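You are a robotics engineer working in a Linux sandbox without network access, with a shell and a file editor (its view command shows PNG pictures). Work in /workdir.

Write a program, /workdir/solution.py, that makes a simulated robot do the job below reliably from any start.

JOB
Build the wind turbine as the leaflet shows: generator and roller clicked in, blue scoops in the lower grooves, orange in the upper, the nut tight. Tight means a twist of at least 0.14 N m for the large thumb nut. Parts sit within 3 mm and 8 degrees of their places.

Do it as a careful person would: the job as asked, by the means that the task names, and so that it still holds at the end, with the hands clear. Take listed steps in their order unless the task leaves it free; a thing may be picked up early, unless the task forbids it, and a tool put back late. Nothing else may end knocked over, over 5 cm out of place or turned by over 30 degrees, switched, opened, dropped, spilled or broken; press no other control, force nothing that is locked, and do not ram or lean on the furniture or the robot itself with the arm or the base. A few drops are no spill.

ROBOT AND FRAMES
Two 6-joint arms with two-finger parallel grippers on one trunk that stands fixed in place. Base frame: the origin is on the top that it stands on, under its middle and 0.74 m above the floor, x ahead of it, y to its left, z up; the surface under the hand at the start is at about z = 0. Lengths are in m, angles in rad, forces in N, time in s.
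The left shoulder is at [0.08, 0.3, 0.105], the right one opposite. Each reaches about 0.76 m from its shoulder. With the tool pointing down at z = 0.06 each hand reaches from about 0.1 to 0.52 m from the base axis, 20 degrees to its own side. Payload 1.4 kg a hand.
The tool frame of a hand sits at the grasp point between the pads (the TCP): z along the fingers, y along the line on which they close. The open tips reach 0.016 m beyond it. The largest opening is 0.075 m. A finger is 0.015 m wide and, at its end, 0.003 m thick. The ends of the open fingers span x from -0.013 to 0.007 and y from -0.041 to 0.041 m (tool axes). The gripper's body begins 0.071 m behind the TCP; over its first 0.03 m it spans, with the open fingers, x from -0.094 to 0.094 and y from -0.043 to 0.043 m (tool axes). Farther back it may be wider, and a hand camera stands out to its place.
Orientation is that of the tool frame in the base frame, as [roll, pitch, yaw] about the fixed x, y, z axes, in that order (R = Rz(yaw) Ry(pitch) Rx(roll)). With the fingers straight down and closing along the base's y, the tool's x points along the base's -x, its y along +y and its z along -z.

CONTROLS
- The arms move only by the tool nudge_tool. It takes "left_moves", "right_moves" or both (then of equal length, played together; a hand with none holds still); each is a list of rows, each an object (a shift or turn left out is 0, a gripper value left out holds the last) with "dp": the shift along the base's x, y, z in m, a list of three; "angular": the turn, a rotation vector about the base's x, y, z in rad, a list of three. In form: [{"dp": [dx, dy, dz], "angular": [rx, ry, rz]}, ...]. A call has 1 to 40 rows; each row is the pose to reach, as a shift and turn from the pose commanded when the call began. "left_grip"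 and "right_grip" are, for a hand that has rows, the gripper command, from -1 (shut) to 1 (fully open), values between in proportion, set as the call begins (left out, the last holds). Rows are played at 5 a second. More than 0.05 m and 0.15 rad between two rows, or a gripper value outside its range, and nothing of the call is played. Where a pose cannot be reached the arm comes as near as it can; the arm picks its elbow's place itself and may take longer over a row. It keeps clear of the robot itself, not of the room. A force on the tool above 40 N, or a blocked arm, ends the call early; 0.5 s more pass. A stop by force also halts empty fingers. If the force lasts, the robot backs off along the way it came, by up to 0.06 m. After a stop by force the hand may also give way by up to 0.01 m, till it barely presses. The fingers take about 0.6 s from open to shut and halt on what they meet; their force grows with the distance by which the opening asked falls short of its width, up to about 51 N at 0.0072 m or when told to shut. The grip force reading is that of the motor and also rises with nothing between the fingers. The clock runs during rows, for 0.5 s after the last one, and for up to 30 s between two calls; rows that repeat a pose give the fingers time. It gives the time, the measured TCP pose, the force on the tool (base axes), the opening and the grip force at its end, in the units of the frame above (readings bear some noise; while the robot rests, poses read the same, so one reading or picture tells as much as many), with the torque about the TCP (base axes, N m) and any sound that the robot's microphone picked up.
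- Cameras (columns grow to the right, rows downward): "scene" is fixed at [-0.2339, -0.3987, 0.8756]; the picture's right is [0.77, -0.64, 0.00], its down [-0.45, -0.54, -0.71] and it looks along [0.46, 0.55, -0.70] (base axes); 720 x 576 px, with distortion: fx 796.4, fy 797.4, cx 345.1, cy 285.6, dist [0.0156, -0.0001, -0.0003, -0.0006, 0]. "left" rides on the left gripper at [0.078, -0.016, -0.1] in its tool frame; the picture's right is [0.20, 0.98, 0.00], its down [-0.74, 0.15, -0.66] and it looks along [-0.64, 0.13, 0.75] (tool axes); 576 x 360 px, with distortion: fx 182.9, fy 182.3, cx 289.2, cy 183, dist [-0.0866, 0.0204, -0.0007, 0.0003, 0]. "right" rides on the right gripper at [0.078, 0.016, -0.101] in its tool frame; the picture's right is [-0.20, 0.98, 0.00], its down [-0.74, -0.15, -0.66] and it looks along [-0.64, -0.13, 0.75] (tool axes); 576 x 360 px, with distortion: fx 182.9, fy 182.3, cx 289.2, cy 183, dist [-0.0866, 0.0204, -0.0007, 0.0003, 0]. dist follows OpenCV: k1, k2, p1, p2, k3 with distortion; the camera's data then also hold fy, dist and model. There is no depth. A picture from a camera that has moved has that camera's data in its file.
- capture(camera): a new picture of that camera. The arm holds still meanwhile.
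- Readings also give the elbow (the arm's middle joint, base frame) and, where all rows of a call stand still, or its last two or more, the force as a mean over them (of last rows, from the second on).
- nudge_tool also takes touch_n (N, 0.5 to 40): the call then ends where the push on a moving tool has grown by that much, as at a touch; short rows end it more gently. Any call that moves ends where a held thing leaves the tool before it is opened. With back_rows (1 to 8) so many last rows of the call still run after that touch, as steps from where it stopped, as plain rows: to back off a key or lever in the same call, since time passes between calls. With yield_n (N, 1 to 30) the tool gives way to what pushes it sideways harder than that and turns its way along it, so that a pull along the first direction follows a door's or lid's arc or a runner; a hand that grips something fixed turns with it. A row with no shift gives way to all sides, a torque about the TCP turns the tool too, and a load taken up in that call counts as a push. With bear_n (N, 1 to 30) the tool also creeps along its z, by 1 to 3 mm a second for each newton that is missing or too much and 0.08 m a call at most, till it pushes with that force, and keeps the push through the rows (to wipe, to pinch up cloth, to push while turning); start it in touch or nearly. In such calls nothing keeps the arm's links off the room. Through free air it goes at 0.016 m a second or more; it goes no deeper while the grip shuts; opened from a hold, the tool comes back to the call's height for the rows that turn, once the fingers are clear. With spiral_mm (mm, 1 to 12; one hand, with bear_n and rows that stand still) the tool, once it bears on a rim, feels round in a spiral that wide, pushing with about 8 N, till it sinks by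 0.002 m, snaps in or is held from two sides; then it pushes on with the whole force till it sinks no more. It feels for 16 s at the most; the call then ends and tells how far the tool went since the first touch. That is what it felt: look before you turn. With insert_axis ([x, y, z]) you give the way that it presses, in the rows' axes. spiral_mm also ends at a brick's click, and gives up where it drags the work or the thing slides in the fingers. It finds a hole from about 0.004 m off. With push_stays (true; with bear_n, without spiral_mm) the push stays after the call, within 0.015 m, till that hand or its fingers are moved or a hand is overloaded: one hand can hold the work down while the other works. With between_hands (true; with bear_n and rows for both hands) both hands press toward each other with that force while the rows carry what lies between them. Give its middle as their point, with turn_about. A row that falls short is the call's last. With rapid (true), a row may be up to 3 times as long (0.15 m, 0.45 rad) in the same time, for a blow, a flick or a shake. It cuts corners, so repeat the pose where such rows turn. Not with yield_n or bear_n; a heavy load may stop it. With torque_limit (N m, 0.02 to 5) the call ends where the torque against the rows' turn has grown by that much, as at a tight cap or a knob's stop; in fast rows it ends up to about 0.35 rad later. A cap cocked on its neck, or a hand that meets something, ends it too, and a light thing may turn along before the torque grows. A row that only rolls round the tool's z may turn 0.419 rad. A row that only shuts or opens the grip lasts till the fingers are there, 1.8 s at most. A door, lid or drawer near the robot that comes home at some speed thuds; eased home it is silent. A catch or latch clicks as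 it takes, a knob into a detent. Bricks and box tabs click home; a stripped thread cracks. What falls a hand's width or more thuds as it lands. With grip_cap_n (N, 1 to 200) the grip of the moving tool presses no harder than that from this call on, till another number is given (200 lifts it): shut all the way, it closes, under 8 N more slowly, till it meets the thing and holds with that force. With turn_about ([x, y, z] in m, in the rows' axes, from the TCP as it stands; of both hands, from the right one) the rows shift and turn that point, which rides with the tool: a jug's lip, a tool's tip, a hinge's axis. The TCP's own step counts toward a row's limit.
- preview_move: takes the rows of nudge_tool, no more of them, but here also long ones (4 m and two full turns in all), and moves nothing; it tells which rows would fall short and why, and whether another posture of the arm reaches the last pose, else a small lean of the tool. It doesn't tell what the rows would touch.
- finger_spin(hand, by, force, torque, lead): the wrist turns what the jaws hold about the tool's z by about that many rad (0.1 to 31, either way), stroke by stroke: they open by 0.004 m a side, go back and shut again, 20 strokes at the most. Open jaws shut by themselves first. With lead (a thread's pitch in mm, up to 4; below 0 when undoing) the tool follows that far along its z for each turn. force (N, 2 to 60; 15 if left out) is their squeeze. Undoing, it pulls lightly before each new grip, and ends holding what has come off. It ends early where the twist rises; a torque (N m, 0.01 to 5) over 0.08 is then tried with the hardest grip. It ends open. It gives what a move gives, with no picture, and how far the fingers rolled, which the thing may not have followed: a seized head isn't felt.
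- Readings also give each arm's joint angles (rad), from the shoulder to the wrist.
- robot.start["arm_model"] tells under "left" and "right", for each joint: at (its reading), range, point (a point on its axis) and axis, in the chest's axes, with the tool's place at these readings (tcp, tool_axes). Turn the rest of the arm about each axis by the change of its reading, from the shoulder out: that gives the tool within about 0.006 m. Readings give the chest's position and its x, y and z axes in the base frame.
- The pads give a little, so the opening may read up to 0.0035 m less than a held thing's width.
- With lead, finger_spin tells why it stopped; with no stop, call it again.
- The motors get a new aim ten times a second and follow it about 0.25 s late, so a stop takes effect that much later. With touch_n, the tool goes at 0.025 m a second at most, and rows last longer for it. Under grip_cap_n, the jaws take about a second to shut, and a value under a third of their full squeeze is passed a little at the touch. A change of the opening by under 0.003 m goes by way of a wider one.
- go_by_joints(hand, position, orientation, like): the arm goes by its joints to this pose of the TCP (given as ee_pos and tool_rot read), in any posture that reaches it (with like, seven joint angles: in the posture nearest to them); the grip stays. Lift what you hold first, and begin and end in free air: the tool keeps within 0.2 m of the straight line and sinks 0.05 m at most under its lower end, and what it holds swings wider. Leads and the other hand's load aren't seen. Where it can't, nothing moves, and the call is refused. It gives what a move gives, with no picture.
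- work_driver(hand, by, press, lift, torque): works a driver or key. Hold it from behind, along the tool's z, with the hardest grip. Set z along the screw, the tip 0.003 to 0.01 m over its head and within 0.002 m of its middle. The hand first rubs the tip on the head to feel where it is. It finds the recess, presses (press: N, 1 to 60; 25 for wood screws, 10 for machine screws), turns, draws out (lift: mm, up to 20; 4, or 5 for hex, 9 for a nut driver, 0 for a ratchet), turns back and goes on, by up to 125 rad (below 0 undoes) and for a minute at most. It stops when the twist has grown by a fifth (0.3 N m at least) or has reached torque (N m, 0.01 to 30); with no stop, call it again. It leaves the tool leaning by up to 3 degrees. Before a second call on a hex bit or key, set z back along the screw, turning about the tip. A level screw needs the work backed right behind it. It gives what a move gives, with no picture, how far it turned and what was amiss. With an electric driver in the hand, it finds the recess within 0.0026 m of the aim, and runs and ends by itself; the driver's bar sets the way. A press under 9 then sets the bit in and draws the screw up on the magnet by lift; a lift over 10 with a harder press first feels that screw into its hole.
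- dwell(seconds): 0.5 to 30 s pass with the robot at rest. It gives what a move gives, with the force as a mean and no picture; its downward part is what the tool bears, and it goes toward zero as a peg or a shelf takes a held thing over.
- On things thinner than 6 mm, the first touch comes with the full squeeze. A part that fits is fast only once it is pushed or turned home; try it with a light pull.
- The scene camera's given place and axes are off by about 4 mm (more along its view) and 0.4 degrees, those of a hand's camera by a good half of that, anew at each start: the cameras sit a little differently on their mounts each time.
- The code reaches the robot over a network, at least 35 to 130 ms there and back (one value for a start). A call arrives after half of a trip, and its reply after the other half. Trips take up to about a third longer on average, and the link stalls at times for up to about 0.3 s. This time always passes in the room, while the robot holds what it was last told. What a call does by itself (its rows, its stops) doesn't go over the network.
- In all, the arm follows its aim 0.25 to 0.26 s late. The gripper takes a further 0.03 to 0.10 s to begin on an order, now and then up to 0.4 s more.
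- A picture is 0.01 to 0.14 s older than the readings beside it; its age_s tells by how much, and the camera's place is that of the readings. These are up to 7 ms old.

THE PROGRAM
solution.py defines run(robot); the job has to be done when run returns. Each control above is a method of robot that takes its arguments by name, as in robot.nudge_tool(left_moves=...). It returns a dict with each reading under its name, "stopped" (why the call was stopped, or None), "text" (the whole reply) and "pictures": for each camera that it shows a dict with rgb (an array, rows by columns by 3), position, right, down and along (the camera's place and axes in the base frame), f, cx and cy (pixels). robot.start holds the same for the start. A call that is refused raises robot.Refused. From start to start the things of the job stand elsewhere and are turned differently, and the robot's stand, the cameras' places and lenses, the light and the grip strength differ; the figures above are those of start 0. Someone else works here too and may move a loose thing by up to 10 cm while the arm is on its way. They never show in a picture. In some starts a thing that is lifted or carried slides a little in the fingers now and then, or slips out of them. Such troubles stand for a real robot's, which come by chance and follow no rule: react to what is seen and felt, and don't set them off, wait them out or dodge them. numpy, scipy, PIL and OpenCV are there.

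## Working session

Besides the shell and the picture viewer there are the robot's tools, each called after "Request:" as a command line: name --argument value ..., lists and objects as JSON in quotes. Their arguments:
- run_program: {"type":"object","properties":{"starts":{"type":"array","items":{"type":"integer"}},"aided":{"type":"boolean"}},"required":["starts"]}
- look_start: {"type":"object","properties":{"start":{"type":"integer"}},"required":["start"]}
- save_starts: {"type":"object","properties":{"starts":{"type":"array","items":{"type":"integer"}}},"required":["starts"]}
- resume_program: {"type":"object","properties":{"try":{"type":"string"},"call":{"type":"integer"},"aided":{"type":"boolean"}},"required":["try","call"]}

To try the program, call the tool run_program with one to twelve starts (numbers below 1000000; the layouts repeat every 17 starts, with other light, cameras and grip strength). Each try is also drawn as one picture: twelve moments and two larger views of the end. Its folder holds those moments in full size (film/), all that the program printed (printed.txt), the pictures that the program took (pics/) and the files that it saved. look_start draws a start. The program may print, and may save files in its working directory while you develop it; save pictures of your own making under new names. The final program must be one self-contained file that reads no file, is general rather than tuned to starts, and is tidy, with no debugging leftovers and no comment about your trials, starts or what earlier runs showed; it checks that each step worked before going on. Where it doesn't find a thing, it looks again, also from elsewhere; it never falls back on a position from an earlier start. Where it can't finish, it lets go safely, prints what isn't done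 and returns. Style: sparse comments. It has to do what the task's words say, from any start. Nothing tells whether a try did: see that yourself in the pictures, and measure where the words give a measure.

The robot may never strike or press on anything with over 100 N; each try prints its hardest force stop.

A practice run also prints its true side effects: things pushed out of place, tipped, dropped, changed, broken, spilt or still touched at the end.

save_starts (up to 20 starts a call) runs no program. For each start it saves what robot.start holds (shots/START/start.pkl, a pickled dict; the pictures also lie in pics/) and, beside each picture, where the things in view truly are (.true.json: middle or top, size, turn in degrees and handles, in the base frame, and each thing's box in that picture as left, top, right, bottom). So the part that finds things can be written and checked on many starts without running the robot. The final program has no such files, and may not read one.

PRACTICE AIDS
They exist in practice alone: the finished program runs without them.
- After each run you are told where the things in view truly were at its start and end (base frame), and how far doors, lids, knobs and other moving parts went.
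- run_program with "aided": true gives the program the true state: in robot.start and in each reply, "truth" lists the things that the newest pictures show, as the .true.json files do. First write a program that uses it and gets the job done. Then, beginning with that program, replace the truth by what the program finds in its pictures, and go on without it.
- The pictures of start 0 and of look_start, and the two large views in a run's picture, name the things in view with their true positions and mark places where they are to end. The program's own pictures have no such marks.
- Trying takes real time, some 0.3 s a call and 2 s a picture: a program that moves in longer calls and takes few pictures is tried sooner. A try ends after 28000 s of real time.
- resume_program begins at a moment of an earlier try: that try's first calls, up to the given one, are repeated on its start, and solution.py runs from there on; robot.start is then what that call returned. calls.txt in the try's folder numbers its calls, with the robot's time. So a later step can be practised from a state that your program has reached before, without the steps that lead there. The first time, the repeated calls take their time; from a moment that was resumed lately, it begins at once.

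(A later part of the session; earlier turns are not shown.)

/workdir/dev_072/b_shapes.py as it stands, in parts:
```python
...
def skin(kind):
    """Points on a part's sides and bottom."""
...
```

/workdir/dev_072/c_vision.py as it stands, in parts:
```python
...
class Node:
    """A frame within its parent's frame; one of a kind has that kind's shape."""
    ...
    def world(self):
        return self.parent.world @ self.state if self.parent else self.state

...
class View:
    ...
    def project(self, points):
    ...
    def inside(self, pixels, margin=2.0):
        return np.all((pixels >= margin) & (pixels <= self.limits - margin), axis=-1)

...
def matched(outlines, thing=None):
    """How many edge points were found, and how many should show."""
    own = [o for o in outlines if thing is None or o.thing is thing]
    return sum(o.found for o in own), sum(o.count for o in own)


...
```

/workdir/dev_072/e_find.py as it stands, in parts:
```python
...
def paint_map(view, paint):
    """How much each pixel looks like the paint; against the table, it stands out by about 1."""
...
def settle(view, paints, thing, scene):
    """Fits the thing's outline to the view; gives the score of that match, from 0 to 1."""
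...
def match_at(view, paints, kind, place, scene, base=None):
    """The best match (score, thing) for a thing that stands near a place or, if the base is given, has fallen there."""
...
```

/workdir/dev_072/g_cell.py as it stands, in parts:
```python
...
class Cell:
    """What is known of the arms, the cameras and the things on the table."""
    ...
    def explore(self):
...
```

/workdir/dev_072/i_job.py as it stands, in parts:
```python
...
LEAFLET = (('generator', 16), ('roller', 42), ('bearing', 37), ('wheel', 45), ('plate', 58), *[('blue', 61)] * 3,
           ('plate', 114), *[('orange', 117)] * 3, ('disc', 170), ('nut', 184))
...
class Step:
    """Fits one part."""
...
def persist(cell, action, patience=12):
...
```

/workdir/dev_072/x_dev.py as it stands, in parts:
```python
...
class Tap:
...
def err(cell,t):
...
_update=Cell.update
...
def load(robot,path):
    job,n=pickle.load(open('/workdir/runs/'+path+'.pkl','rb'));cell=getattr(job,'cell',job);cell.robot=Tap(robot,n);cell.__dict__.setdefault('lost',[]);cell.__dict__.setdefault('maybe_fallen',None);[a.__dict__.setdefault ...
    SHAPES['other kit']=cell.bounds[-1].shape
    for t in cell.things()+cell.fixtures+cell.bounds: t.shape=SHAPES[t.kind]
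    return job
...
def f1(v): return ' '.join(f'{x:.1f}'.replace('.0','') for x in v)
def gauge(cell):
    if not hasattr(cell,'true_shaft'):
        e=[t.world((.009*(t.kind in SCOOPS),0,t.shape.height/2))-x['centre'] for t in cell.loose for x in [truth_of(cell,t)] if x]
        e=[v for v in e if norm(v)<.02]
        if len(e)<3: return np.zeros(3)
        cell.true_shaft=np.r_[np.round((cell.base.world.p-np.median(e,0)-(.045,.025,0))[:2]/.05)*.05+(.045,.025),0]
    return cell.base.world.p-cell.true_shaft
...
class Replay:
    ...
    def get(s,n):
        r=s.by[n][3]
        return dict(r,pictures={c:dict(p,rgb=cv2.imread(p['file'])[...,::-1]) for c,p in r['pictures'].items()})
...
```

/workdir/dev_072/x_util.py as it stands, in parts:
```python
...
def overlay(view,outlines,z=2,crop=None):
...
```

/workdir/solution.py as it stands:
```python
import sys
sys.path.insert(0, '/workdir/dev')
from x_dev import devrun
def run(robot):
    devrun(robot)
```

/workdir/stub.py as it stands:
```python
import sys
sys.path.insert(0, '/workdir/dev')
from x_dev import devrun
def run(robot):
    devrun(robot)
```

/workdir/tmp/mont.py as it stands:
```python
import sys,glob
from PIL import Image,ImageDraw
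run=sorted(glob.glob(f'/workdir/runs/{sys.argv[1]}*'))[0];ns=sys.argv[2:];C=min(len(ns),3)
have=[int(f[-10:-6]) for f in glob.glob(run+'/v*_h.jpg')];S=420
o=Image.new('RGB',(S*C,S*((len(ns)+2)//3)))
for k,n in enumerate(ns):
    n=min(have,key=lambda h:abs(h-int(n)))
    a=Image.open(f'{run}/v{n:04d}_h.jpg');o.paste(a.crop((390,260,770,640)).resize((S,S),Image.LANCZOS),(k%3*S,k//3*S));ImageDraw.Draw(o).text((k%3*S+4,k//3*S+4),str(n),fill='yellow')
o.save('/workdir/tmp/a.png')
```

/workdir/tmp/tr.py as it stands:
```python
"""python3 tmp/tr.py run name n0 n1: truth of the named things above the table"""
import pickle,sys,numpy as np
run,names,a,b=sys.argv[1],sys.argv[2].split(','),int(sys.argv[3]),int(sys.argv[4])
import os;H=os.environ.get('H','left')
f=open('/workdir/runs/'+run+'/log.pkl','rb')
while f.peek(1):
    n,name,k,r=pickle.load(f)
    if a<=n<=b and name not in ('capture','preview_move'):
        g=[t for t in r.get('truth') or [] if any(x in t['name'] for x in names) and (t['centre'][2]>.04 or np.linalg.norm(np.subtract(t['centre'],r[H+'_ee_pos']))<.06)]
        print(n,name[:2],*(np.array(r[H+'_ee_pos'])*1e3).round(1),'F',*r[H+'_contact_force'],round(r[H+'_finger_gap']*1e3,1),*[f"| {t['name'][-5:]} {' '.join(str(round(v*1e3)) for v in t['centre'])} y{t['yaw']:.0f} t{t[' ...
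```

Request:
run_program --starts '[224,225,226,227,228,229,230,231]' --aided true

```text
start 224: the program ran to its end; ended at 1439 s after 1055 calls; force stops 0; side effects: none; picture: runs/072_start224/film.png
truly, at the start (base frame, m): ball bearing middle [0.404, -0.166, 0.004], turned -41.0 degrees; drive wheel middle [0.229, 0.172, 0.007], turned 137.0 degrees; rotor plate middle [0.365, 0.173, 0.028], turned 131.0 degrees; blue scoop middle [0.087, 0.132, 0.026], turned 87.0 degrees; blue scoop middle [0.163, -0.138, 0.026], turned 25.0 degrees; blue scoop middle [0.256, -0.133, 0.026], turned -145.0 degrees; rotor plate middle [0.429, 0.001, 0.028], turned 94.0 degrees; orange scoop middle [0.375, -0.102, 0.026], turned -122.0 degrees; orange scoop middle [0.094, -0.032, 0.026], turned -33.0 degrees; orange scoop middle [0.38, -0.264, 0.026], turned -168.0 degrees; rotor disc middle [0.247, 0.341, 0.007], turned 22.0 degrees; generator middle [0.484, -0.263, 0.018], turned 86.0 degrees; drive roller middle [0.155, -0.065, 0.006], turned 120.0 degrees; large thumb nut middle [0.32, -0.121, 0.008], turned 35.0 degrees; solar battery middle [0.421, -0.368, 0.011], turned 90.0 degrees; bumper middle [0.345, -0.355, 0.007], turned -90.0 degrees
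truly, at the end (base frame, m): rotor plate middle [0.295, 0.025, 0.086], turned 150.0 degrees; blue scoop middle [0.304, -0.005, 0.087], turned -89.0 degrees; blue scoop middle [0.265, 0.032, 0.087], turned 150.0 degrees; rotor plate middle [0.295, 0.025, 0.142], turned 91.0 degrees; orange scoop middle [0.274, 0.001, 0.143], turned -148.0 degrees; orange scoop middle [0.285, 0.054, 0.143], turned 92.0 degrees; rotor disc middle [0.295, 0.025, 0.177], turned -68.0 degrees; generator middle [0.295, -0.01, 0.034], turned 22.0 degrees; large thumb nut middle [0.295, 0.025, 0.192], turned 65.0 degrees; wheel axle middle [0.235, -0.46, 0.022], turned -90.0 degrees; buggy chassis middle [0.405, -0.66, 0.028], turned -90.0 degrees; axle keeper middle [0.345, -0.47, 0.005], turned -90.0 degrees; wheel axle middle [0.235, -0.38, 0.022], turned -90.0 degrees; axle keeper middle [0.345, -0.41, 0.005], turned -90.0 degrees; roof panel middle [0.435, -0.838, 0.014], turned -90.0 degrees; twin cell holder middle [0.44, -0.46, 0.009], turned -90.0 degrees
Trying again: there is no way to grasp the generator.
Trying again: the generator is not where it was.
misread orange
misread orange
slid plate 0.46 0.77 [ -0.   -0.    0.    0.    0.1 -11.9]
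slid orange 0.59 0.86 [ 0.5  2.3 -1.  -2.3  1.   1.1]
real 1884 clicks 2
tries ggrrbbwwppbbbbbbbbpooooddnn

start 225: the program ran to its end; ended at 1349 s after 1054 calls; force stops 0; side effects: none; picture: runs/072_start225/film.png
truly, at the start (base frame, m): ball bearing middle [0.192, -0.059, 0.004], turned 53.0 degrees; drive wheel middle [0.185, 0.156, 0.007], turned 130.0 degrees; rotor plate middle [0.409, 0.326, 0.028], turned -81.0 degrees; blue scoop middle [0.337, -0.17, 0.026], turned -66.0 degrees; blue scoop middle [0.412, -0.088, 0.026], turned -44.0 degrees; blue scoop middle [0.252, -0.058, 0.026], turned -81.0 degrees; rotor plate middle [0.412, 0.022, 0.028], turned 92.0 degrees; orange scoop middle [0.556, -0.204, 0.026], turned -41.0 degrees; orange scoop middle [0.162, 0.019, 0.026], turned -74.0 degrees; orange scoop middle [0.18, -0.229, 0.026], turned 62.0 degrees; rotor disc middle [0.249, 0.373, 0.007], turned -26.0 degrees; generator middle [0.274, 0.251, 0.018], turned 140.0 degrees; drive roller middle [0.05, -0.064, 0.006], turned 10.0 degrees; large thumb nut middle [0.368, 0.153, 0.008], turned -60.0 degrees; solar battery middle [0.421, -0.318, 0.011], turned 90.0 degrees; bumper middle [0.345, -0.305, 0.007], turned -90.0 degrees
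truly, at the end (base frame, m): rotor plate middle [0.295, 0.075, 0.086], turned -93.0 degrees; blue scoop middle [0.265, 0.083, 0.087], turned 148.0 degrees; blue scoop middle [0.303, 0.044, 0.087], turned -91.0 degrees; rotor plate middle [0.295, 0.075, 0.142], turned 88.0 degrees; orange scoop middle [0.273, 0.052, 0.143], turned -152.0 degrees; orange scoop middle [0.287, 0.105, 0.143], turned 88.0 degrees; rotor disc middle [0.295, 0.075, 0.177], turned -105.0 degrees; generator middle [0.295, 0.04, 0.034], turned 91.0 degrees; large thumb nut middle [0.295, 0.075, 0.192], turned 53.0 degrees; buggy chassis middle [0.405, -0.61, 0.028], turned -90.0 degrees; wheel axle middle [0.235, -0.41, 0.022], turned -90.0 degrees; axle keeper middle [0.345, -0.42, 0.005], turned -90.0 degrees; roof panel middle [0.435, -0.788, 0.014], turned -90.0 degrees; wheel axle middle [0.235, -0.33, 0.022], turned -90.0 degrees; axle keeper middle [0.345, -0.36, 0.005], turned -90.0 degrees; twin cell holder middle [0.44, -0.41, 0.009], turned -90.0 degrees
Trying again: the orange is not where it was.
slid orange 0.49 0.97 [-1.1 -0.1  1.8 12.9 -2.9 15.5]
real 1698 clicks 2
tries gggrrbbwwppbbbbbbpooooooddnn

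start 226: the program ran to its end; ended at 1453 s after 1095 calls; force stops 0; side effects: none; picture: runs/072_start226/film.png
truly, at the start (base frame, m): ball bearing middle [0.409, -0.06, 0.004], turned 112.0 degrees; drive wheel middle [0.34, 0.242, 0.007], turned 34.0 degrees; rotor plate middle [0.475, 0.213, 0.028], turned -90.0 degrees; blue scoop middle [0.191, 0.121, 0.026], turned -56.0 degrees; blue scoop middle [0.285, -0.135, 0.026], turned 180.0 degrees; blue scoop middle [0.293, -0.08, 0.026], turned 140.0 degrees; rotor plate middle [0.46, 0.074, 0.028], turned 36.0 degrees; orange scoop middle [0.265, -0.198, 0.026], turned 124.0 degrees; orange scoop middle [0.143, -0.109, 0.026], turned 52.0 degrees; orange scoop middle [0.236, -0.024, 0.026], turned -28.0 degrees; rotor disc middle [0.383, 0.388, 0.007], turned -58.0 degrees; generator middle [0.257, 0.035, 0.018], turned 121.0 degrees; drive roller middle [0.499, -0.077, 0.006], turned -137.0 degrees; large thumb nut middle [0.368, -0.214, 0.008], turned -47.0 degrees; bumper middle [0.395, -0.305, 0.007], turned -90.0 degrees; axle keeper middle [0.395, -0.36, 0.005], turned -90.0 degrees
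truly, at the end (base frame, m): rotor plate middle [0.345, 0.075, 0.142], turned -149.0 degrees; blue scoop middle [0.314, 0.082, 0.087], turned 148.0 degrees; rotor plate middle [0.345, 0.075, 0.086], turned 31.0 degrees; orange scoop middle [0.324, 0.052, 0.143], turned -150.0 degrees; orange scoop middle [0.335, 0.105, 0.143], turned 91.0 degrees; rotor disc middle [0.345, 0.075, 0.177], turned -110.0 degrees; large thumb nut middle [0.345, 0.075, 0.192], turned 20.0 degrees; wheel axle middle [0.285, -0.41, 0.022], turned -90.0 degrees; buggy chassis middle [0.455, -0.61, 0.028], turned -90.0 degrees; axle keeper middle [0.395, -0.42, 0.005], turned -90.0 degrees; roof panel middle [0.485, -0.788, 0.014], turned -90.0 degrees; wheel axle middle [0.285, -0.33, 0.022], turned -90.0 degrees; axle keeper middle [0.395, -0.36, 0.005], turned -90.0 degrees; twin cell holder middle [0.49, -0.41, 0.009], turned -90.0 degrees; bumper middle [0.395, -0.305, 0.007], turned -90.0 degrees
Trying again: the generator is not in its seat.
slid generator 0.49 0.63 [ -5.6   0.9  -2.3  -1.9 -16.   -0.7]
Trying again: a pose is out of reach.
slid plate 0.62 0.79 [-1.  -0.3  1.3  0.5  1.3  0.2]
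slid orange 0.86 0.98 [-0.5  0.1 -0.2  1.6 -0.3  3. ]
real 1890 clicks 2
tries ggrrbbbwwwppbbbbbppooooooddnnnn

start 227: the program ran to its end; ended at 1219 s after 944 calls; force stops 0; side effects: none; picture: runs/072_start227/film.png
truly, at the start (base frame, m): ball bearing middle [0.366, -0.088, 0.004], turned -1.0 degrees; drive wheel middle [0.233, 0.041, 0.007], turned 48.0 degrees; rotor plate middle [0.458, 0.365, 0.028], turned 109.0 degrees; blue scoop middle [0.259, 0.329, 0.026], turned 103.0 degrees; blue scoop middle [0.237, 0.265, 0.026], turned 38.0 degrees; blue scoop middle [0.223, 0.153, 0.026], turned -127.0 degrees; rotor plate middle [0.473, 0.187, 0.028], turned -88.0 degrees; orange scoop middle [0.178, -0.149, 0.026], turned -68.0 degrees; orange scoop middle [0.469, 0.037, 0.026], turned 120.0 degrees; orange scoop middle [0.412, 0.012, 0.026], turned 79.0 degrees; rotor disc middle [0.181, 0.463, 0.007], turned 124.0 degrees; generator middle [0.176, 0.282, 0.018], turned -62.0 degrees; drive roller middle [0.309, 0.252, 0.006], turned -118.0 degrees; large thumb nut middle [0.41, -0.152, 0.008], turned 164.0 degrees; axle keeper middle [0.395, -0.32, 0.005], turned -90.0 degrees; axle keeper middle [0.395, -0.26, 0.005], turned -90.0 degrees
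truly, at the end (base frame, m): rotor plate middle [0.345, 0.175, 0.142], turned 90.0 degrees; blue scoop middle [0.354, 0.144, 0.087], turned -92.0 degrees; blue scoop middle [0.314, 0.182, 0.087], turned 150.0 degrees; rotor plate middle [0.345, 0.175, 0.086], turned -90.0 degrees; orange scoop middle [0.376, 0.167, 0.143], turned -29.0 degrees; orange scoop middle [0.324, 0.152, 0.143], turned -151.0 degrees; orange scoop middle [0.337, 0.205, 0.143], turned 89.0 degrees; rotor disc middle [0.345, 0.175, 0.177], turned 34.0 degrees; generator middle [0.345, 0.14, 0.034], turned -107.0 degrees; large thumb nut middle [0.345, 0.175, 0.192], turned -82.0 degrees; roof panel middle [0.485, -0.688, 0.014], turned -90.0 degrees; buggy chassis middle [0.455, -0.51, 0.028], turned -90.0 degrees; wheel axle middle [0.285, -0.31, 0.022], turned -90.0 degrees; axle keeper middle [0.395, -0.32, 0.005], turned -90.0 degrees
Trying again: the generator is not where it was.
slid blue 0.58 0.84 [-0.1  0.2  0.7 -0.2 -0.1  2.3]
slid blue 0.8 0.95 [ 0.2 -0.3 -0.   0.2  0.3 -2.4]
real 1591 clicks 2
tries ggrrbbwwppbbbbbbpooooooddnn

start 228: the program ran to its end; ended at 1333 s after 962 calls; force stops 0; side effects: none; picture: runs/072_start228/film.png
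truly, at the start (base frame, m): ball bearing middle [0.21, -0.041, 0.004], turned 156.0 degrees; drive wheel middle [0.215, 0.314, 0.007], turned 29.0 degrees; rotor plate middle [0.202, 0.055, 0.028], turned 88.0 degrees; blue scoop middle [0.461, -0.098, 0.026], turned -180.0 degrees; blue scoop middle [0.145, -0.205, 0.026], turned 165.0 degrees; blue scoop middle [0.414, -0.174, 0.026], turned -62.0 degrees; rotor plate middle [0.446, 0.337, 0.028], turned -70.0 degrees; orange scoop middle [0.306, -0.023, 0.026], turned -118.0 degrees; orange scoop middle [0.26, -0.08, 0.026], turned 162.0 degrees; orange scoop middle [0.399, -0.116, 0.026], turned -112.0 degrees; rotor disc middle [0.23, 0.498, 0.007], turned 46.0 degrees; generator middle [0.403, -0.044, 0.018], turned 19.0 degrees; drive roller middle [0.283, -0.161, 0.006], turned -69.0 degrees; large thumb nut middle [0.429, 0.011, 0.008], turned 53.0 degrees; axle keeper middle [0.395, -0.31, 0.005], turned -90.0 degrees; bumper middle [0.395, -0.255, 0.007], turned -90.0 degrees
truly, at the end (base frame, m): rotor plate middle [0.345, 0.125, 0.142], turned 90.0 degrees; blue scoop middle [0.315, 0.132, 0.087], turned 151.0 degrees; blue scoop middle [0.355, 0.095, 0.087], turned -91.0 degrees; rotor plate middle [0.345, 0.125, 0.086], turned -90.0 degrees; orange scoop middle [0.376, 0.118, 0.143], turned -30.0 degrees; orange scoop middle [0.324, 0.102, 0.143], turned -150.0 degrees; orange scoop middle [0.336, 0.155, 0.143], turned 91.0 degrees; rotor disc middle [0.345, 0.125, 0.177], turned -42.0 degrees; generator middle [0.345, 0.09, 0.034], turned -89.0 degrees; large thumb nut middle [0.345, 0.125, 0.192], turned 85.0 degrees; buggy chassis middle [0.455, -0.56, 0.028], turned -90.0 degrees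; roof panel middle [0.485, -0.738, 0.014], turned -90.0 degrees; wheel axle middle [0.285, -0.36, 0.022], turned -90.0 degrees; wheel axle middle [0.285, -0.28, 0.022], turned -90.0 degrees
slid wheel 0.66 0.91 [ 1.5 -0.1  2.8  0.7 -0.1 -0.7]
real 1656 clicks 2
tries grrbbwwppbbbbbbpoooooddnn

start 229: the program ran to its end; ended at 1341 s after 974 calls; force stops 0; side effects: none; picture: runs/072_start229/film.png
truly, at the start (base frame, m): ball bearing middle [0.466, 0.047, 0.004], turned -176.0 degrees; drive wheel middle [0.2, 0.172, 0.007], turned -72.0 degrees; rotor plate middle [0.427, 0.401, 0.028], turned -154.0 degrees; blue scoop middle [0.202, -0.145, 0.026], turned 13.0 degrees; blue scoop middle [0.173, 0.102, 0.026], turned 101.0 degrees; blue scoop middle [0.262, -0.064, 0.026], turned -81.0 degrees; rotor plate middle [0.479, 0.254, 0.028], turned -89.0 degrees; orange scoop middle [0.274, 0.225, 0.026], turned 162.0 degrees; orange scoop middle [0.279, 0.051, 0.026], turned -86.0 degrees; orange scoop middle [0.553, -0.094, 0.026], turned 75.0 degrees; rotor disc middle [0.26, 0.584, 0.007], turned 95.0 degrees; generator middle [0.219, 0.271, 0.018], turned -64.0 degrees; drive roller middle [0.434, -0.032, 0.006], turned 81.0 degrees; large thumb nut middle [0.373, 0.057, 0.008], turned -9.0 degrees; axle keeper middle [0.395, -0.27, 0.005], turned -90.0 degrees; axle keeper middle [0.395, -0.21, 0.005], turned -90.0 degrees
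truly, at the end (base frame, m): rotor plate middle [0.345, 0.225, 0.086], turned 149.0 degrees; blue scoop middle [0.354, 0.195, 0.087], turned -91.0 degrees; blue scoop middle [0.315, 0.233, 0.087], turned 148.0 degrees; rotor plate middle [0.345, 0.225, 0.142], turned -152.0 degrees; orange scoop middle [0.324, 0.203, 0.143], turned -151.0 degrees; orange scoop middle [0.375, 0.217, 0.143], turned -32.0 degrees; orange scoop middle [0.338, 0.255, 0.143], turned 89.0 degrees; rotor disc middle [0.345, 0.225, 0.177], turned 28.0 degrees; generator middle [0.345, 0.19, 0.034], turned -174.0 degrees; drive roller middle [0.345, 0.19, 0.048], turned -9.0 degrees; large thumb nut middle [0.345, 0.225, 0.192], turned 68.0 degrees; roof panel middle [0.485, -0.638, 0.014], turned -90.0 degrees; buggy chassis middle [0.455, -0.46, 0.028], turned -90.0 degrees
Trying again: the generator is not where it was.
real 1654 clicks 2
tries ggrrbbwwpbbbbbbppoooooddnn

start 230: the program ran to its end; ended at 1365 s after 1060 calls; force stops 0; side effects: none; picture: runs/072_start230/film.png
truly, at the start (base frame, m): ball bearing middle [0.045, -0.144, 0.004], turned -17.0 degrees; drive wheel middle [0.301, 0.207, 0.007], turned 81.0 degrees; rotor plate middle [0.201, -0.018, 0.028], turned -133.0 degrees; blue scoop middle [0.184, -0.154, 0.026], turned -151.0 degrees; blue scoop middle [0.43, 0.15, 0.026], turned 175.0 degrees; blue scoop middle [0.371, -0.174, 0.026], turned -178.0 degrees; rotor plate middle [0.471, 0.041, 0.028], turned -95.0 degrees; orange scoop middle [0.255, -0.19, 0.026], turned -43.0 degrees; orange scoop middle [0.431, -0.159, 0.026], turned -163.0 degrees; orange scoop middle [0.324, -0.267, 0.026], turned 76.0 degrees; rotor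 disc middle [0.462, 0.359, 0.007], turned 175.0 degrees; generator middle [0.203, 0.192, 0.018], turned -117.0 degrees; drive roller middle [0.447, -0.216, 0.006], turned 164.0 degrees; large thumb nut middle [0.355, -0.078, 0.008], turned 43.0 degrees; bumper middle [0.395, -0.305, 0.007], turned -90.0 degrees; axle keeper middle [0.395, -0.36, 0.005], turned -90.0 degrees
truly, at the end (base frame, m): rotor plate middle [0.345, 0.075, 0.142], turned -152.0 degrees; blue scoop middle [0.354, 0.046, 0.087], turned -88.0 degrees; blue scoop middle [0.314, 0.082, 0.087], turned 151.0 degrees; rotor plate middle [0.345, 0.075, 0.086], turned -89.0 degrees; orange scoop middle [0.375, 0.066, 0.143], turned -32.0 degrees; orange scoop middle [0.323, 0.052, 0.143], turned -152.0 degrees; orange scoop middle [0.337, 0.104, 0.143], turned 88.0 degrees; rotor disc middle [0.345, 0.075, 0.177], turned 131.0 degrees; generator middle [0.345, 0.04, 0.034], turned -153.0 degrees; large thumb nut middle [0.345, 0.075, 0.192], turned 96.0 degrees; wheel axle middle [0.285, -0.41, 0.022], turned -90.0 degrees; buggy chassis middle [0.455, -0.61, 0.028], turned -90.0 degrees; axle keeper middle [0.395, -0.42, 0.005], turned -90.0 degrees; wheel axle middle [0.285, -0.33, 0.022], turned -90.0 degrees; roof panel middle [0.485, -0.788, 0.014], turned -90.0 degrees; axle keeper middle [0.395, -0.36, 0.005], turned -90.0 degrees
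real 1768 clicks 2
tries gggrrbbwwppbbbbbbpoooooodnn

start 231: the program ran to its end; ended at 1326 s after 1050 calls; force stops 0; side effects: none; picture: runs/072_start231/film.png
truly, at the start (base frame, m): drive wheel middle [0.216, 0.35, 0.007], turned -20.0 degrees; rotor plate middle [0.359, 0.274, 0.028], turned -18.0 degrees; blue scoop middle [0.419, -0.044, 0.026], turned 16.0 degrees; blue scoop middle [0.264, -0.007, 0.026], turned 111.0 degrees; blue scoop middle [0.305, -0.087, 0.026], turned -70.0 degrees; rotor plate middle [0.154, 0.062, 0.028], turned 143.0 degrees; orange scoop middle [0.391, -0.167, 0.026], turned 158.0 degrees; orange scoop middle [0.203, 0.191, 0.026], turned -178.0 degrees; orange scoop middle [0.276, -0.168, 0.026], turned -106.0 degrees; rotor disc middle [0.337, 0.47, 0.007], turned 152.0 degrees; generator middle [0.254, -0.097, 0.018], turned -101.0 degrees; drive roller middle [0.453, -0.089, 0.006], turned -58.0 degrees; large thumb nut middle [0.398, 0.117, 0.008], turned 33.0 degrees; solar battery middle [0.421, -0.268, 0.011], turned 90.0 degrees; axle keeper middle [0.345, -0.31, 0.005], turned -90.0 degrees; cell rest middle [0.445, -0.268, 0.003], turned -90.0 degrees
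truly, at the end (base frame, m): rotor plate middle [0.295, 0.125, 0.142], turned -25.0 degrees; blue scoop middle [0.264, 0.131, 0.087], turned 150.0 degrees; blue scoop middle [0.305, 0.095, 0.087], turned -88.0 degrees; rotor plate middle [0.295, 0.125, 0.086], turned 152.0 degrees; orange scoop middle [0.276, 0.101, 0.143], turned -145.0 degrees; orange scoop middle [0.284, 0.154, 0.143], turned 94.0 degrees; orange scoop middle [0.327, 0.12, 0.143], turned -26.0 degrees; rotor disc middle [0.295, 0.125, 0.177], turned 86.0 degrees; generator middle [0.295, 0.09, 0.034], turned 14.0 degrees; large thumb nut middle [0.295, 0.125, 0.192], turned 137.0 degrees; buggy chassis middle [0.405, -0.56, 0.028], turned -90.0 degrees; roof panel middle [0.435, -0.738, 0.014], turned -90.0 degrees; wheel axle middle [0.235, -0.36, 0.022], turned -90.0 degrees; axle keeper middle [0.345, -0.37, 0.005], turned -90.0 degrees; buggy leaflet middle [0.594, -0.56, 0.133], turned -90.0 degrees; twin cell holder middle [0.44, -0.36, 0.009], turned -90.0 degrees
slid generator 0.53 0.82 [ 0.4 -0.2  3.9  0.4  0.7  0. ]
real 1756 clicks 2
tries gggrrbbwwppbbbbbbpppoooooddnn
```

```bash
cd /workdir && rm -rf dev_072 && cp -r dev dev_072 && cp stub.py solution.py; sed -n '/SAVED s0/,/SAVED s1 /p' runs/072_start224/v.txt | cut -c1-170; echo; sed -n '/SAVED s0/,/SAVED s1 /p' runs/072_start226/v.txt | cut -c1-200; echo; grep -B12 -A12 "a pose is out" runs/072_start226/v.txt | cut -c1-170; echo; grep -B6 -A10 "slid orange" runs/072_start225/v.txt | cut -c1-170
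```

```text
SAVED s0 at call 44 t87.3
  [61] found generator [ 485. -263.   27.] (-3 2 -8.2 tilt 0/165.0)
Trying again: there is no way to grasp the generator.
  [63] found generator [ 487. -267.   -0.] (2.7 -4.5 -0.5)
plan generator 10.0 right [ 487. -267.] tilt 35 arc 72 spot [166.  73.   0.]
  [66] found bearing [ 405. -168.    0.] (1.4 -1.9 0)
plan generator 10.0 right [ 487. -265.] tilt 35 arc 72 spot [166.  73.   0.]
  [76 t157.2] every row is in reach
  [79 t161.9] look (165, 177) 0.5s ODD generator(-75.3 -27 -0.5)
  [83 t165.1] look (867, 891) 1.2s ODD generator(-75.4 -27 -0.5)
  [83] found generator [ 567. -241.   -0.] (5.5 -2.6 -0.5)
Trying again: the generator is not where it was.
plan generator 11.8 right [ 567. -241.] tilt 50 arc 168 spot [273. 243.   0.]
  [89 t184.8] every row is in reach
   sink -0.4 0.9 1.9 1.5 2.2 1.2 1.5 2.4 2.8 2.4
closed [-1.6   1.21 -2.23] gap 26.7
   sink -0.4 0.3 3.0 3.1 3.3 4.9
plan generator 2.0 left [274. 246.] tilt 0 arc -108 spot None
  [127 t245.9] every row is in reach
   sink 2.3 1.8 1.5 2.7
closed [0.11 0.38 0.57] gap 26.4
  [142 t269.9] look (609, 712) 0.8s ODD generator(1.2 -0.6 0.5 tilt 1/0.2)
[142] generator lined off 2.2 3.6 10 | err -0.7 0.5 0.5 | foot 26 tilt 1 (0.2) | F -5 6.8 -3
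   sink -1.1 2.0 1.6 -1.6 -0.1 5.8 6.9 9.6
[151] generator entered off 3 2.5 5.7 | err -1.1 0.4 0.2 | foot 22 tilt 1 (0.6) | F 0.8 -1.2 5
  [154 t279.1] look (1334, 1453) 1.3s ODD generator(2 -0.5 0.7 tilt 1/0.5)
[156] generator lined off -0.3 1 9.9 | err -0.3 1 0.4 | foot 25 tilt 1 (0.2) | F 6 -8.4 0.5
  [169 t292.1] heard: snap
   sink 0.7 -2.2 1.3 1.3 1.4 1.0 0.8 -1.2 0.3 1.3 0.8 0.3 -0.3 3.2 6.5
[172] generator entered off -0.2 0 -0.3 | err -0.2 0.2 -0.8 | foot 16 tilt 0 (0.6) | F -6.2 8.7 -3.1
let go generator False [ 0.15  0.12  0.6  -0.04  0.12 -0.  ]
[176] done generator est 0.1 -35.1 16.6 lean 0 -0.1 | err 0.1 -0.2 0.1 | z 16 51 yaw 22.0 tilt 0
SAVED s1 at call 176 t298.3

SAVED s0 at call 17 t34.9
plan generator 2.3 left [259.  38.] tilt 0 arc -108 spot None
  [23 t44.7] every row is in reach
   sink 1.8 0.3 0.7
closed [0.07 0.35 0.15] gap 26.8
Trying again: the generator is not in its seat.
plan generator 4.0 left [347.  43.] tilt 0 arc -144 spot None
  [42 t77.0] every row is in reach
   sink 1.6 2.7 1.5
closed [-0.11  0.07  0.39] gap 28.1
slid generator 0.49 0.63 [ -5.6   0.9  -2.3  -1.9 -16.   -0.7]
  [60 t120.2] look (1271, 1359) 2.0s ODD generator(3.7 5.9 4.4 tilt 17/0.5)
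   sink 5.3 4.2 4.8 6.1 5.6
Trying again: a pose is out of reach.
plan generator 2.4 left [279. 310.] tilt 0 arc 132 spot None
  [75 t138.6] every row is in reach
   sink -0.3 0.6 2.6 2.0 1.4
closed [ 0.28 -0.06 -0.06] gap 26.8
[91] generator lined off -2.1 2 11.2 | err -0.3 -0 -0.3 | foot 27 tilt 1 (0.1) | F 6 -6 0.6
   sink 0.4 0.8 1.3 1.6 1.3 -2.6 0.3 1.7 5.6 8.0
[102] generator entered off -3.4 1.5 5.7 | err -0.6 -1.5 -0.8 | foot 22 tilt 1 (0.2) | F 8 -5.9 3.6
[107] generator lined off 1.1 -1.3 13.5 | err 0.9 -0.2 0.1 | foot 30 tilt 1 (0.3) | F -4.1 3.6 -1.5
  [120 t192.9] heard: snap
   sink 2.0 1.7 0.9 0.4 1.0 0.7 0.2 0.0 0.6 0.0 1.5 3.1 1.3 6.9 6.8 6.7
[124] generator entered off 0.1 -1 -0.4 | err -0.1 -0.9 -0.9 | foot 16 tilt 0 (0.6) | F -6.4 6.2 -0.8
let go generator False [ 0.27 -0.13  0.18  0.05  0.14 -0.  ]
[128] done generator est -0.2 -35.3 16.2 lean -0 -0.1 | err -0.2 -0.3 -0.3 | z 16 51 yaw -95.0 tilt 0
SAVED s1 at call 128 t199.9

plan generator 2.3 left [259.  38.] tilt 0 arc -108 spot None
  [23 t44.7] every row is in reach
   sink 1.8 0.3 0.7
closed [0.07 0.35 0.15] gap 26.8
Trying again: the generator is not in its seat.
plan generator 4.0 left [347.  43.] tilt 0 arc -144 spot None
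  [42 t77.0] every row is in reach
   sink 1.6 2.7 1.5
closed [-0.11  0.07  0.39] gap 28.1
slid generator 0.49 0.63 [ -5.6   0.9  -2.3  -1.9 -16.   -0.7]
  [60 t120.2] look (1271, 1359) 2.0s ODD generator(3.7 5.9 4.4 tilt 17/0.5)
   sink 5.3 4.2 4.8 6.1 5.6
Trying again: a pose is out of reach.
plan generator 2.4 left [279. 310.] tilt 0 arc 132 spot None
  [75 t138.6] every row is in reach
   sink -0.3 0.6 2.6 2.0 1.4
closed [ 0.28 -0.06 -0.06] gap 26.8
[91] generator lined off -2.1 2 11.2 | err -0.3 -0 -0.3 | foot 27 tilt 1 (0.1) | F 6 -6 0.6
   sink 0.4 0.8 1.3 1.6 1.3 -2.6 0.3 1.7 5.6 8.0
[102] generator entered off -3.4 1.5 5.7 | err -0.6 -1.5 -0.8 | foot 22 tilt 1 (0.2) | F 8 -5.9 3.6
[107] generator lined off 1.1 -1.3 13.5 | err 0.9 -0.2 0.1 | foot 30 tilt 1 (0.3) | F -4.1 3.6 -1.5
  [120 t192.9] heard: snap
   sink 2.0 1.7 0.9 0.4 1.0 0.7 0.2 0.0 0.6 0.0 1.5 3.1 1.3 6.9 6.8 6.7
[124] generator entered off 0.1 -1 -0.4 | err -0.1 -0.9 -0.9 | foot 16 tilt 0 (0.6) | F -6.4 6.2 -0.8
let go generator False [ 0.27 -0.13  0.18  0.05  0.14 -0.  ]

plan orange 10.7 right [ 555. -214.] tilt 50 arc 34 spot [176. -19.   0.]
Trying again: the orange is not where it was.
plan orange 10.2 right [ 556. -218.] tilt 40 arc 21 spot [176. -19.   0.]
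  [753 t829.1] every row is in reach
   sink 4.1 2.5
closed [1.1  0.38 0.91] gap 3.1
slid orange 0.49 0.97 [-1.1 -0.1  1.8 12.9 -2.9 15.5]
   sink 1.2 2.8 2.9 1.7 2.2 0.8 5.7
  [776 t862.2] look (455, 515) 1.4s ODD generator(6.8 -0.3 -0.1) plate(6.9 -0.5 -0.8 -0.2) plate(7.1 -0.7 -0.7 -0.5)
plan orange 1.8 left [175. -18.] tilt 30 arc -29 spot None
  [782 t878.8] every row is in reach
   sink -1.9 0.9 2.2 2.2 2.8
closed [-0.02  0.84 -1.15] gap 3.9
[799] orange lined off -0.6 -1.5 10.9 | err 0.1 0.2 0.2 | foot 127 tilt 0 (0.3) | F -3 1.8 -1.2
   sink -2.7 2.0 2.3 1.9 6.2 7.1 7.8
[807] orange entered off 0.9 -3.4 6.1 | err -0.6 -0.6 0.3 | foot 122 tilt 0 (0.2) | F -1.2 0.2 3.1
[812] orange lined off -1 0.4 11.4 | err -0.5 0.8 -0.4 | foot 128 tilt 0 (0.2) | F 3.6 -5.5 3.1
```

```bash
cd /workdir && sed -n '1,/SAVED s0/p' runs/072_start224/v.txt | cut -c1-170; H=right python3 tmp/tr.py 072_start225 orange 752 776 | cut -c1-170; python3 tmp/mont.py 072_start225 752 756 761 764 776
```

```text
  [2] found disc [250. 340.  -0.] (3.2 -0.7 0)
  [2] found blue [ 169. -147.   -0.] (2.4 -0.7 -0 0.2)
  [2] found blue [100. 132.   0.] (3.8 0.6 -0 0.3)
  [2] found blue [ 254. -126.    0.] (2.7 -0.7 -0 -0.3)
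  [2] found orange [ 91. -40.   0.] (1.2 -0.1 0 7.8)
  [2] found orange [ 381. -257.    0.] (2.7 -1.4 -0 -0.1)
  [2] found plate [369. 172.  -0.] (3.6 -1.4 0 -1)
  [2] found wheel [232. 171.   0.] (2.6 -0.9 -0.5)
  [2] found generator [ 487. -265.   -0.] (2.9 -2.2 -0.5)
  [2] found nut [ 323. -122.   -0.] (2.9 -1 -0.5)
  [2] found roller [158. -66.  -0.] (2.8 -1.2 -0.1)
  [8 t17.6] look (747, 757) 2.1s ODD generator(2.3 -2.4 -0.5)
  [8] found orange [370. -99.   0.] (2.4 -1.5 -0 0.3)
  [8] found plate [432.  -1.  -0.] (3.1 -2.1 0 -0.5)
  [23] found generator [ 485. -268.   -0.] (1.5 -5.3 -0.5)
  [25 t52.4] look (703, 721) 0.6s ODD generator(1.4 -5.3 -0.5)
SAVED s0 at call 44 t87.3
754 nu 541.4 -202.5 81.1 F -0.8 -0.1 3.0 17.9 | scoop 556 -204 26 y-41 t0 | scoop 325 66 143 y-33 t0 | scoop 287 105 143 y88 t0
755 nu 541.5 -201.8 65.0 F 1.6 -0.7 2.3 17.9 | scoop 556 -204 26 y-41 t0 | scoop 325 66 143 y-33 t0 | scoop 287 105 143 y88 t0
757 go 542.2 -202.4 64.5 F 0.8 -1.0 4.1 17.9 | scoop 556 -204 26 y-41 t0 | scoop 325 66 143 y-33 t0 | scoop 287 105 143 y88 t0
758 go 540.6 -202.1 61.9 F 2.6 0.8 2.5 17.9 | scoop 556 -204 26 y-41 t0 | scoop 325 66 143 y-33 t0 | scoop 287 105 143 y88 t0
759 nu 541.7 -201.7 62.3 F -3.2 -0.5 1.5 3.1 | scoop 556 -211 27 y-42 t2 | scoop 325 66 143 y-33 t0 | scoop 287 105 143 y88 t0
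760 nu 542.6 -201.4 82.7 F 0.7 -0.7 -3.6 3.1 | scoop 557 -211 46 y-42 t2 | scoop 325 66 143 y-33 t0 | scoop 287 105 143 y88 t0
762 nu 160.4 -35.5 83.3 F 0.7 0.0 3.3 3.1 | scoop 162 -24 44 y90 t2 | scoop 325 66 143 y-33 t0 | scoop 287 105 143 y88 t0
765 nu 161.2 -31.7 71.2 F -0.8 0.0 1.6 3.1 | scoop 161 -20 32 y91 t0 | scoop 325 66 143 y-33 t0 | scoop 287 105 143 y88 t0
766 go 160.3 -32.9 69.3 F 1.6 1.4 1.2 3.1 | scoop 160 -21 30 y91 t0 | scoop 325 66 143 y-33 t0 | scoop 287 105 143 y88 t0
767 go 160.8 -32.2 68.6 F -0.9 -0.7 2.8 3.1 | scoop 160 -20 30 y91 t0 | scoop 325 66 143 y-33 t0 | scoop 287 105 143 y88 t0
768 go 160.8 -32.3 67.6 F 0.8 -0.3 2.9 3.1 | scoop 160 -20 29 y91 t1 | scoop 325 66 143 y-33 t0 | scoop 287 105 143 y88 t0
769 go 161.1 -31.7 66.6 F -2.6 -2.1 1.7 3.1 | scoop 160 -20 28 y91 t0 | scoop 325 66 143 y-33 t0 | scoop 287 105 143 y88 t0
770 go 160.7 -32.1 65.4 F 0.3 0.2 2.2 3.1 | scoop 160 -20 26 y91 t0 | scoop 325 66 143 y-33 t0 | scoop 287 105 143 y88 t0
771 go 160.9 -31.8 65.2 F -1.3 -1.2 0.8 3.1 | scoop 160 -20 26 y91 t1 | scoop 325 66 143 y-33 t0 | scoop 287 105 143 y88 t0
772 go 160.0 -31.0 64.7 F 2.4 1.3 5.7 3.1 | scoop 160 -19 26 y91 t0 | scoop 325 66 143 y-33 t0 | scoop 287 105 143 y88 t0
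773 go 159.4 -30.6 64.9 F 1.4 -1.1 4.1 3.1 | scoop 160 -19 26 y91 t0 | scoop 325 66 143 y-33 t0 | scoop 287 105 143 y88 t0
774 nu 160.2 -30.2 64.6 F 0.8 0.2 1.7 17.9 | scoop 160 -19 26 y91 t0 | scoop 325 66 143 y-33 t0 | scoop 287 105 143 y88 t0
775 nu 159.7 -31.0 97.0 F 0.0 -0.5 -3.3 17.9 | scoop 325 66 143 y-33 t0 | scoop 287 105 143 y88 t0
```

View /workdir/tmp/a.png

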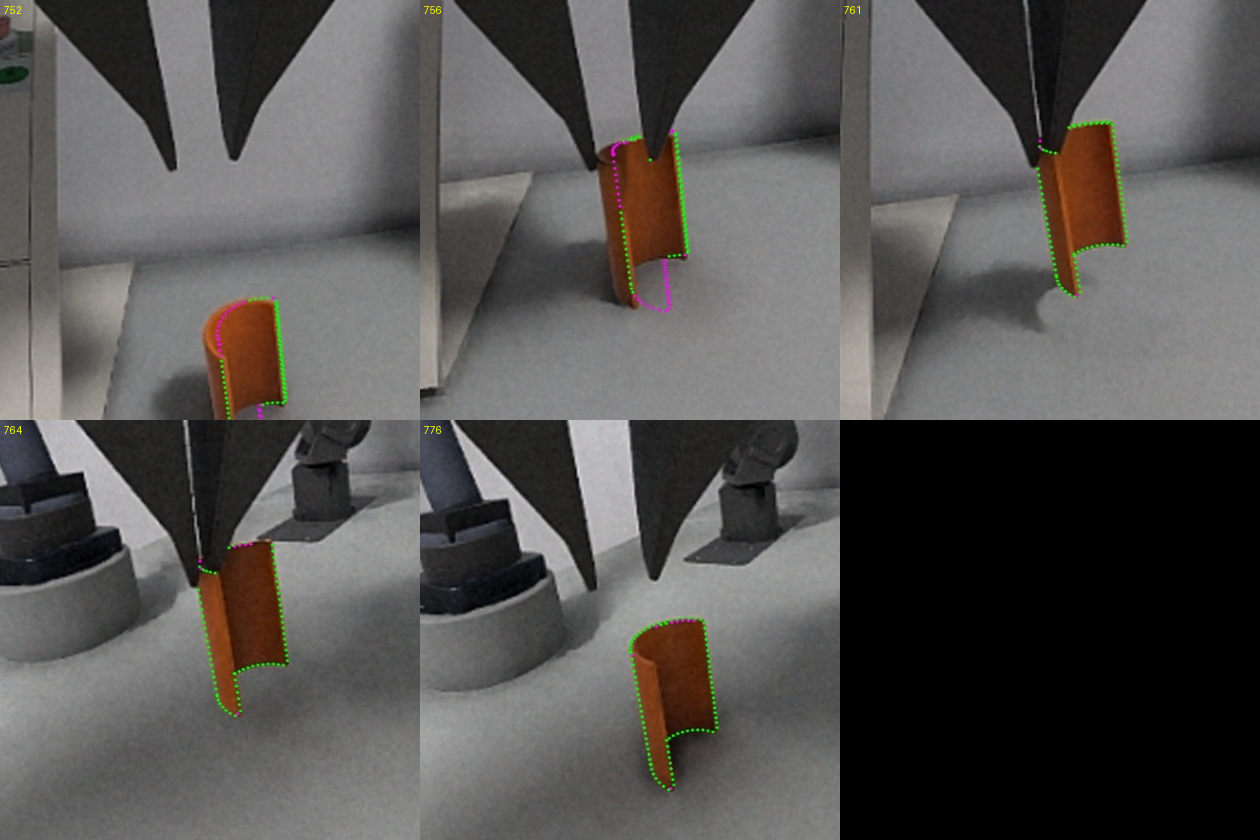

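```bash
cd /workdir && cat tmp/t80.py; sed -n '/SAVED s11/,/SAVED s12/p' runs/072_start225/v.txt | head -12 | cut -c1-150; grep -n "found orange" runs/072_start225/v.txt; ls runs/072_start225/v07[2-6]*
```

```text
"""replay a step up to the first 'lined' note"""
import sys,os,glob;sys.path.insert(0,os.environ.get('DEV','/workdir/dev'));os.chdir('/workdir/tmp/f')
from x_dev import *
import x_dev,io,i_job
out=sys.stdout
def update(self,views,reaches=(5,3,2)):
    o,odd=x_dev._update(self,views,reaches);h=self.arms[0].held
    if h: print('%d/%d'%matched(o,h),end=' ',file=out)
    return o,odd
Cell.update=update
def note(self,tag):
    with contextlib.redirect_stdout(out): x_dev.note(self,tag)
    raise EOFError
i_job.note=note
for run in sorted(glob.glob('/workdir/runs/'+sys.argv[1])):
  run=run.split('/')[-1]
  for k in map(int,sys.argv[2:]):
    n=pickle.load(open(f'/workdir/runs/{run}/state_s{k}.pkl','rb'))[1];print(run,k,end=' ',flush=True)
    with contextlib.redirect_stdout(io.StringIO()):
        cell=load(Replay(run,n),f'{run}/state_s{k}')
        try: persist(cell,Step(cell,*LEAFLET[k]).run)
        except (EOFError,Setback) as e: str(e) and print(e,file=out)
SAVED s11 at call 736 t793.0
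plan orange 10.7 right [ 557. -213.] tilt 50 arc 34 spot [166.   9.   0.]
plan orange 10.7 right [ 555. -214.] tilt 50 arc 34 spot [176. -19.   0.]
Trying again: the orange is not where it was.
plan orange 10.2 right [ 556. -218.] tilt 40 arc 21 spot [176. -19.   0.]
  [753 t829.1] every row is in reach
   sink 4.1 2.5
closed [1.1  0.38 0.91] gap 3.1
slid orange 0.49 0.97 [-1.1 -0.1  1.8 12.9 -2.9 15.5]
   sink 1.2 2.8 2.9 1.7 2.2 0.8 5.7
  [776 t862.2] look (455, 515) 1.4s ODD generator(6.8 -0.3 -0.1) plate(6.9 -0.5 -0.8 -0.2) plate(7.1 -0.7 -0.7 -0.5)
plan orange 1.8 left [175. -18.] tilt 30 arc -29 spot None
4:  [2] found orange [158.  18.   0.] (5.2 1.4 -0 -1.4)
13:  [8] found orange [ 194. -234.    0.] (5.8 -0.3 -0 -0.7)
14:  [8] found orange [ 556. -211.    0.] (7.4 -1.1 -0 -10.7)
runs/072_start225/v0731_h.jpg
runs/072_start225/v0736_h.jpg
runs/072_start225/v0736_s.jpg
runs/072_start225/v0739_s.jpg
runs/072_start225/v0740_h.jpg
runs/072_start225/v0742_s.jpg
runs/072_start225/v0743_h.jpg
runs/072_start225/v0748_h.jpg
runs/072_start225/v0748_s.jpg
runs/072_start225/v0752_h.jpg
runs/072_start225/v0752_s.jpg
runs/072_start225/v0756_h.jpg
runs/072_start225/v0761_h.jpg
runs/072_start225/v0764_h.jpg
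runs/072_start225/v0764_s.jpg
```

```bash
cd /workdir && cat > tmp/t93.py <<'E'
"""replay a step; share and error of the loose parts of a kind at each look"""
import sys,os,glob;sys.path.insert(0,os.environ.get('DEV','/workdir/dev'));os.chdir('/workdir/tmp/f')
from x_dev import *
import x_dev,io,i_job
out=sys.stdout;run,k,kind=sys.argv[1],int(sys.argv[2]),sys.argv[3];ims=[]
def update(self,views,reaches=(5,3,2)):
    o,odd=x_dev._update(self,views,reaches)
    for p in self.loose:
        if p.kind==kind:
            print(self.robot.n,[matched([x for x in o if x.view is v],p) for v in views],err(self,p),'gauge',f1(gauge(self)*1e3),'odd' if p in odd else '',end=' ',file=out)
            for v in views:
                paints,scene=paint_map(v,PATCHES[kind][0]),[t for t in self.scene(v) if t is not p]
                c=Node(p.world,None,kind);own=settle(v,paints,c,scene);s,t=match_at(v,paints,kind,p.world(skin(kind).mean(0))*(1,1,0),scene)
                print(f'| own {own:.2f} best {s:.2f}',err(self,t),end=' ',file=out)
                u=v.project(p.world(p.shape.middle))
                if v.inside(u): ims.append(cv2.getRectSubPix(np.ascontiguousarray(overlay(v,o,3)),(240,240),tuple(map(float,u*3))))
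            print(file=out)
    if self.robot.n>int(sys.argv[4]): raise EOFError
    return o,odd
Cell.update=update
n=pickle.load(open(f'/workdir/runs/{run}/state_s{k}.pkl','rb'))[1] if k>=0 else 0
try:
    if k<0: Cell(Tap(Replay(run))).explore()
    else: cell=load(Replay(run,n),f'{run}/state_s{k}');persist(cell,Step(cell,*LEAFLET[k]).run)
except (EOFError,Setback) as e: print(e)
ims=ims[:15];ims+=[0*ims[0]]*(-len(ims)%5);cv2.imwrite('/workdir/tmp/a.png',np.vstack([np.hstack(ims[i:i+5]) for i in range(0,len(ims),5)])[...,::-1])
E
python3 tmp/t93.py 072_start225 11 orange 757
```

```text
plan orange 10.7 right [ 557. -213.] tilt 50 arc 34 spot [166.   9.   0.]
739 [(52, 62)] (6.7 -2.1 -0 -0.3) gauge 7.6 0.5 0  | own 0.84 best 0.93 (7.3 -2 -0 -9.7) 
740 [(50, 50)] (6.1 -2.5 -0 0.7) gauge 7.2 0 0  | own 0.97 best 0.97 (6.2 -2.6 0 0.9) 
742 [(55, 62)] (6.2 -2.6 -0 -0.3) gauge 7.2 0 0  | own 0.85 best 0.91 (7.1 -2.7 -0 -11.4) 
743 [(10, 11)] (5.3 -3.1 -0 0.7) gauge 7 -0.1 0  | own 0.00 best 0.00 (-12.8 -3.7 -0 -151.4) 
plan orange 10.7 right [ 555. -214.] tilt 50 arc 34 spot [176. -19.   0.]
748 [(73, 113), (16, 26)] (3.6 -5.7 -0 19) gauge 7 0.1 0  | own 0.17 best 0.97 (7.1 -1.5 0 -0.2) | own 0.00 best 0.19 (8.9 -12.5 0 -149) 
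Trying again: the orange is not where it was.
plan orange 10.2 right [ 556. -218.] tilt 40 arc 21 spot [176. -19.   0.]
752 [(71, 122), (24, 29)] (3 -6 -0 17.3) gauge 7 0.1 0  | own 0.22 best 0.94 (6 -2.4 0 0) | own 0.00 best 0.50 (8.5 -10.2 -0 -73.2) 
  [753 t829.1] every row is in reach
756 [(71, 115)] (2.5 -5.8 -0 19.3) gauge 7 0.1 0  | own 0.25 best 0.88 (5.1 -1.7 -0 0.5) 
   sink 4.1 2.5
closed [1.1  0.38 0.91] gap 3.1
slid orange 0.49 0.97 [-1.1 -0.1  1.8 12.9 -2.9 15.5]
```

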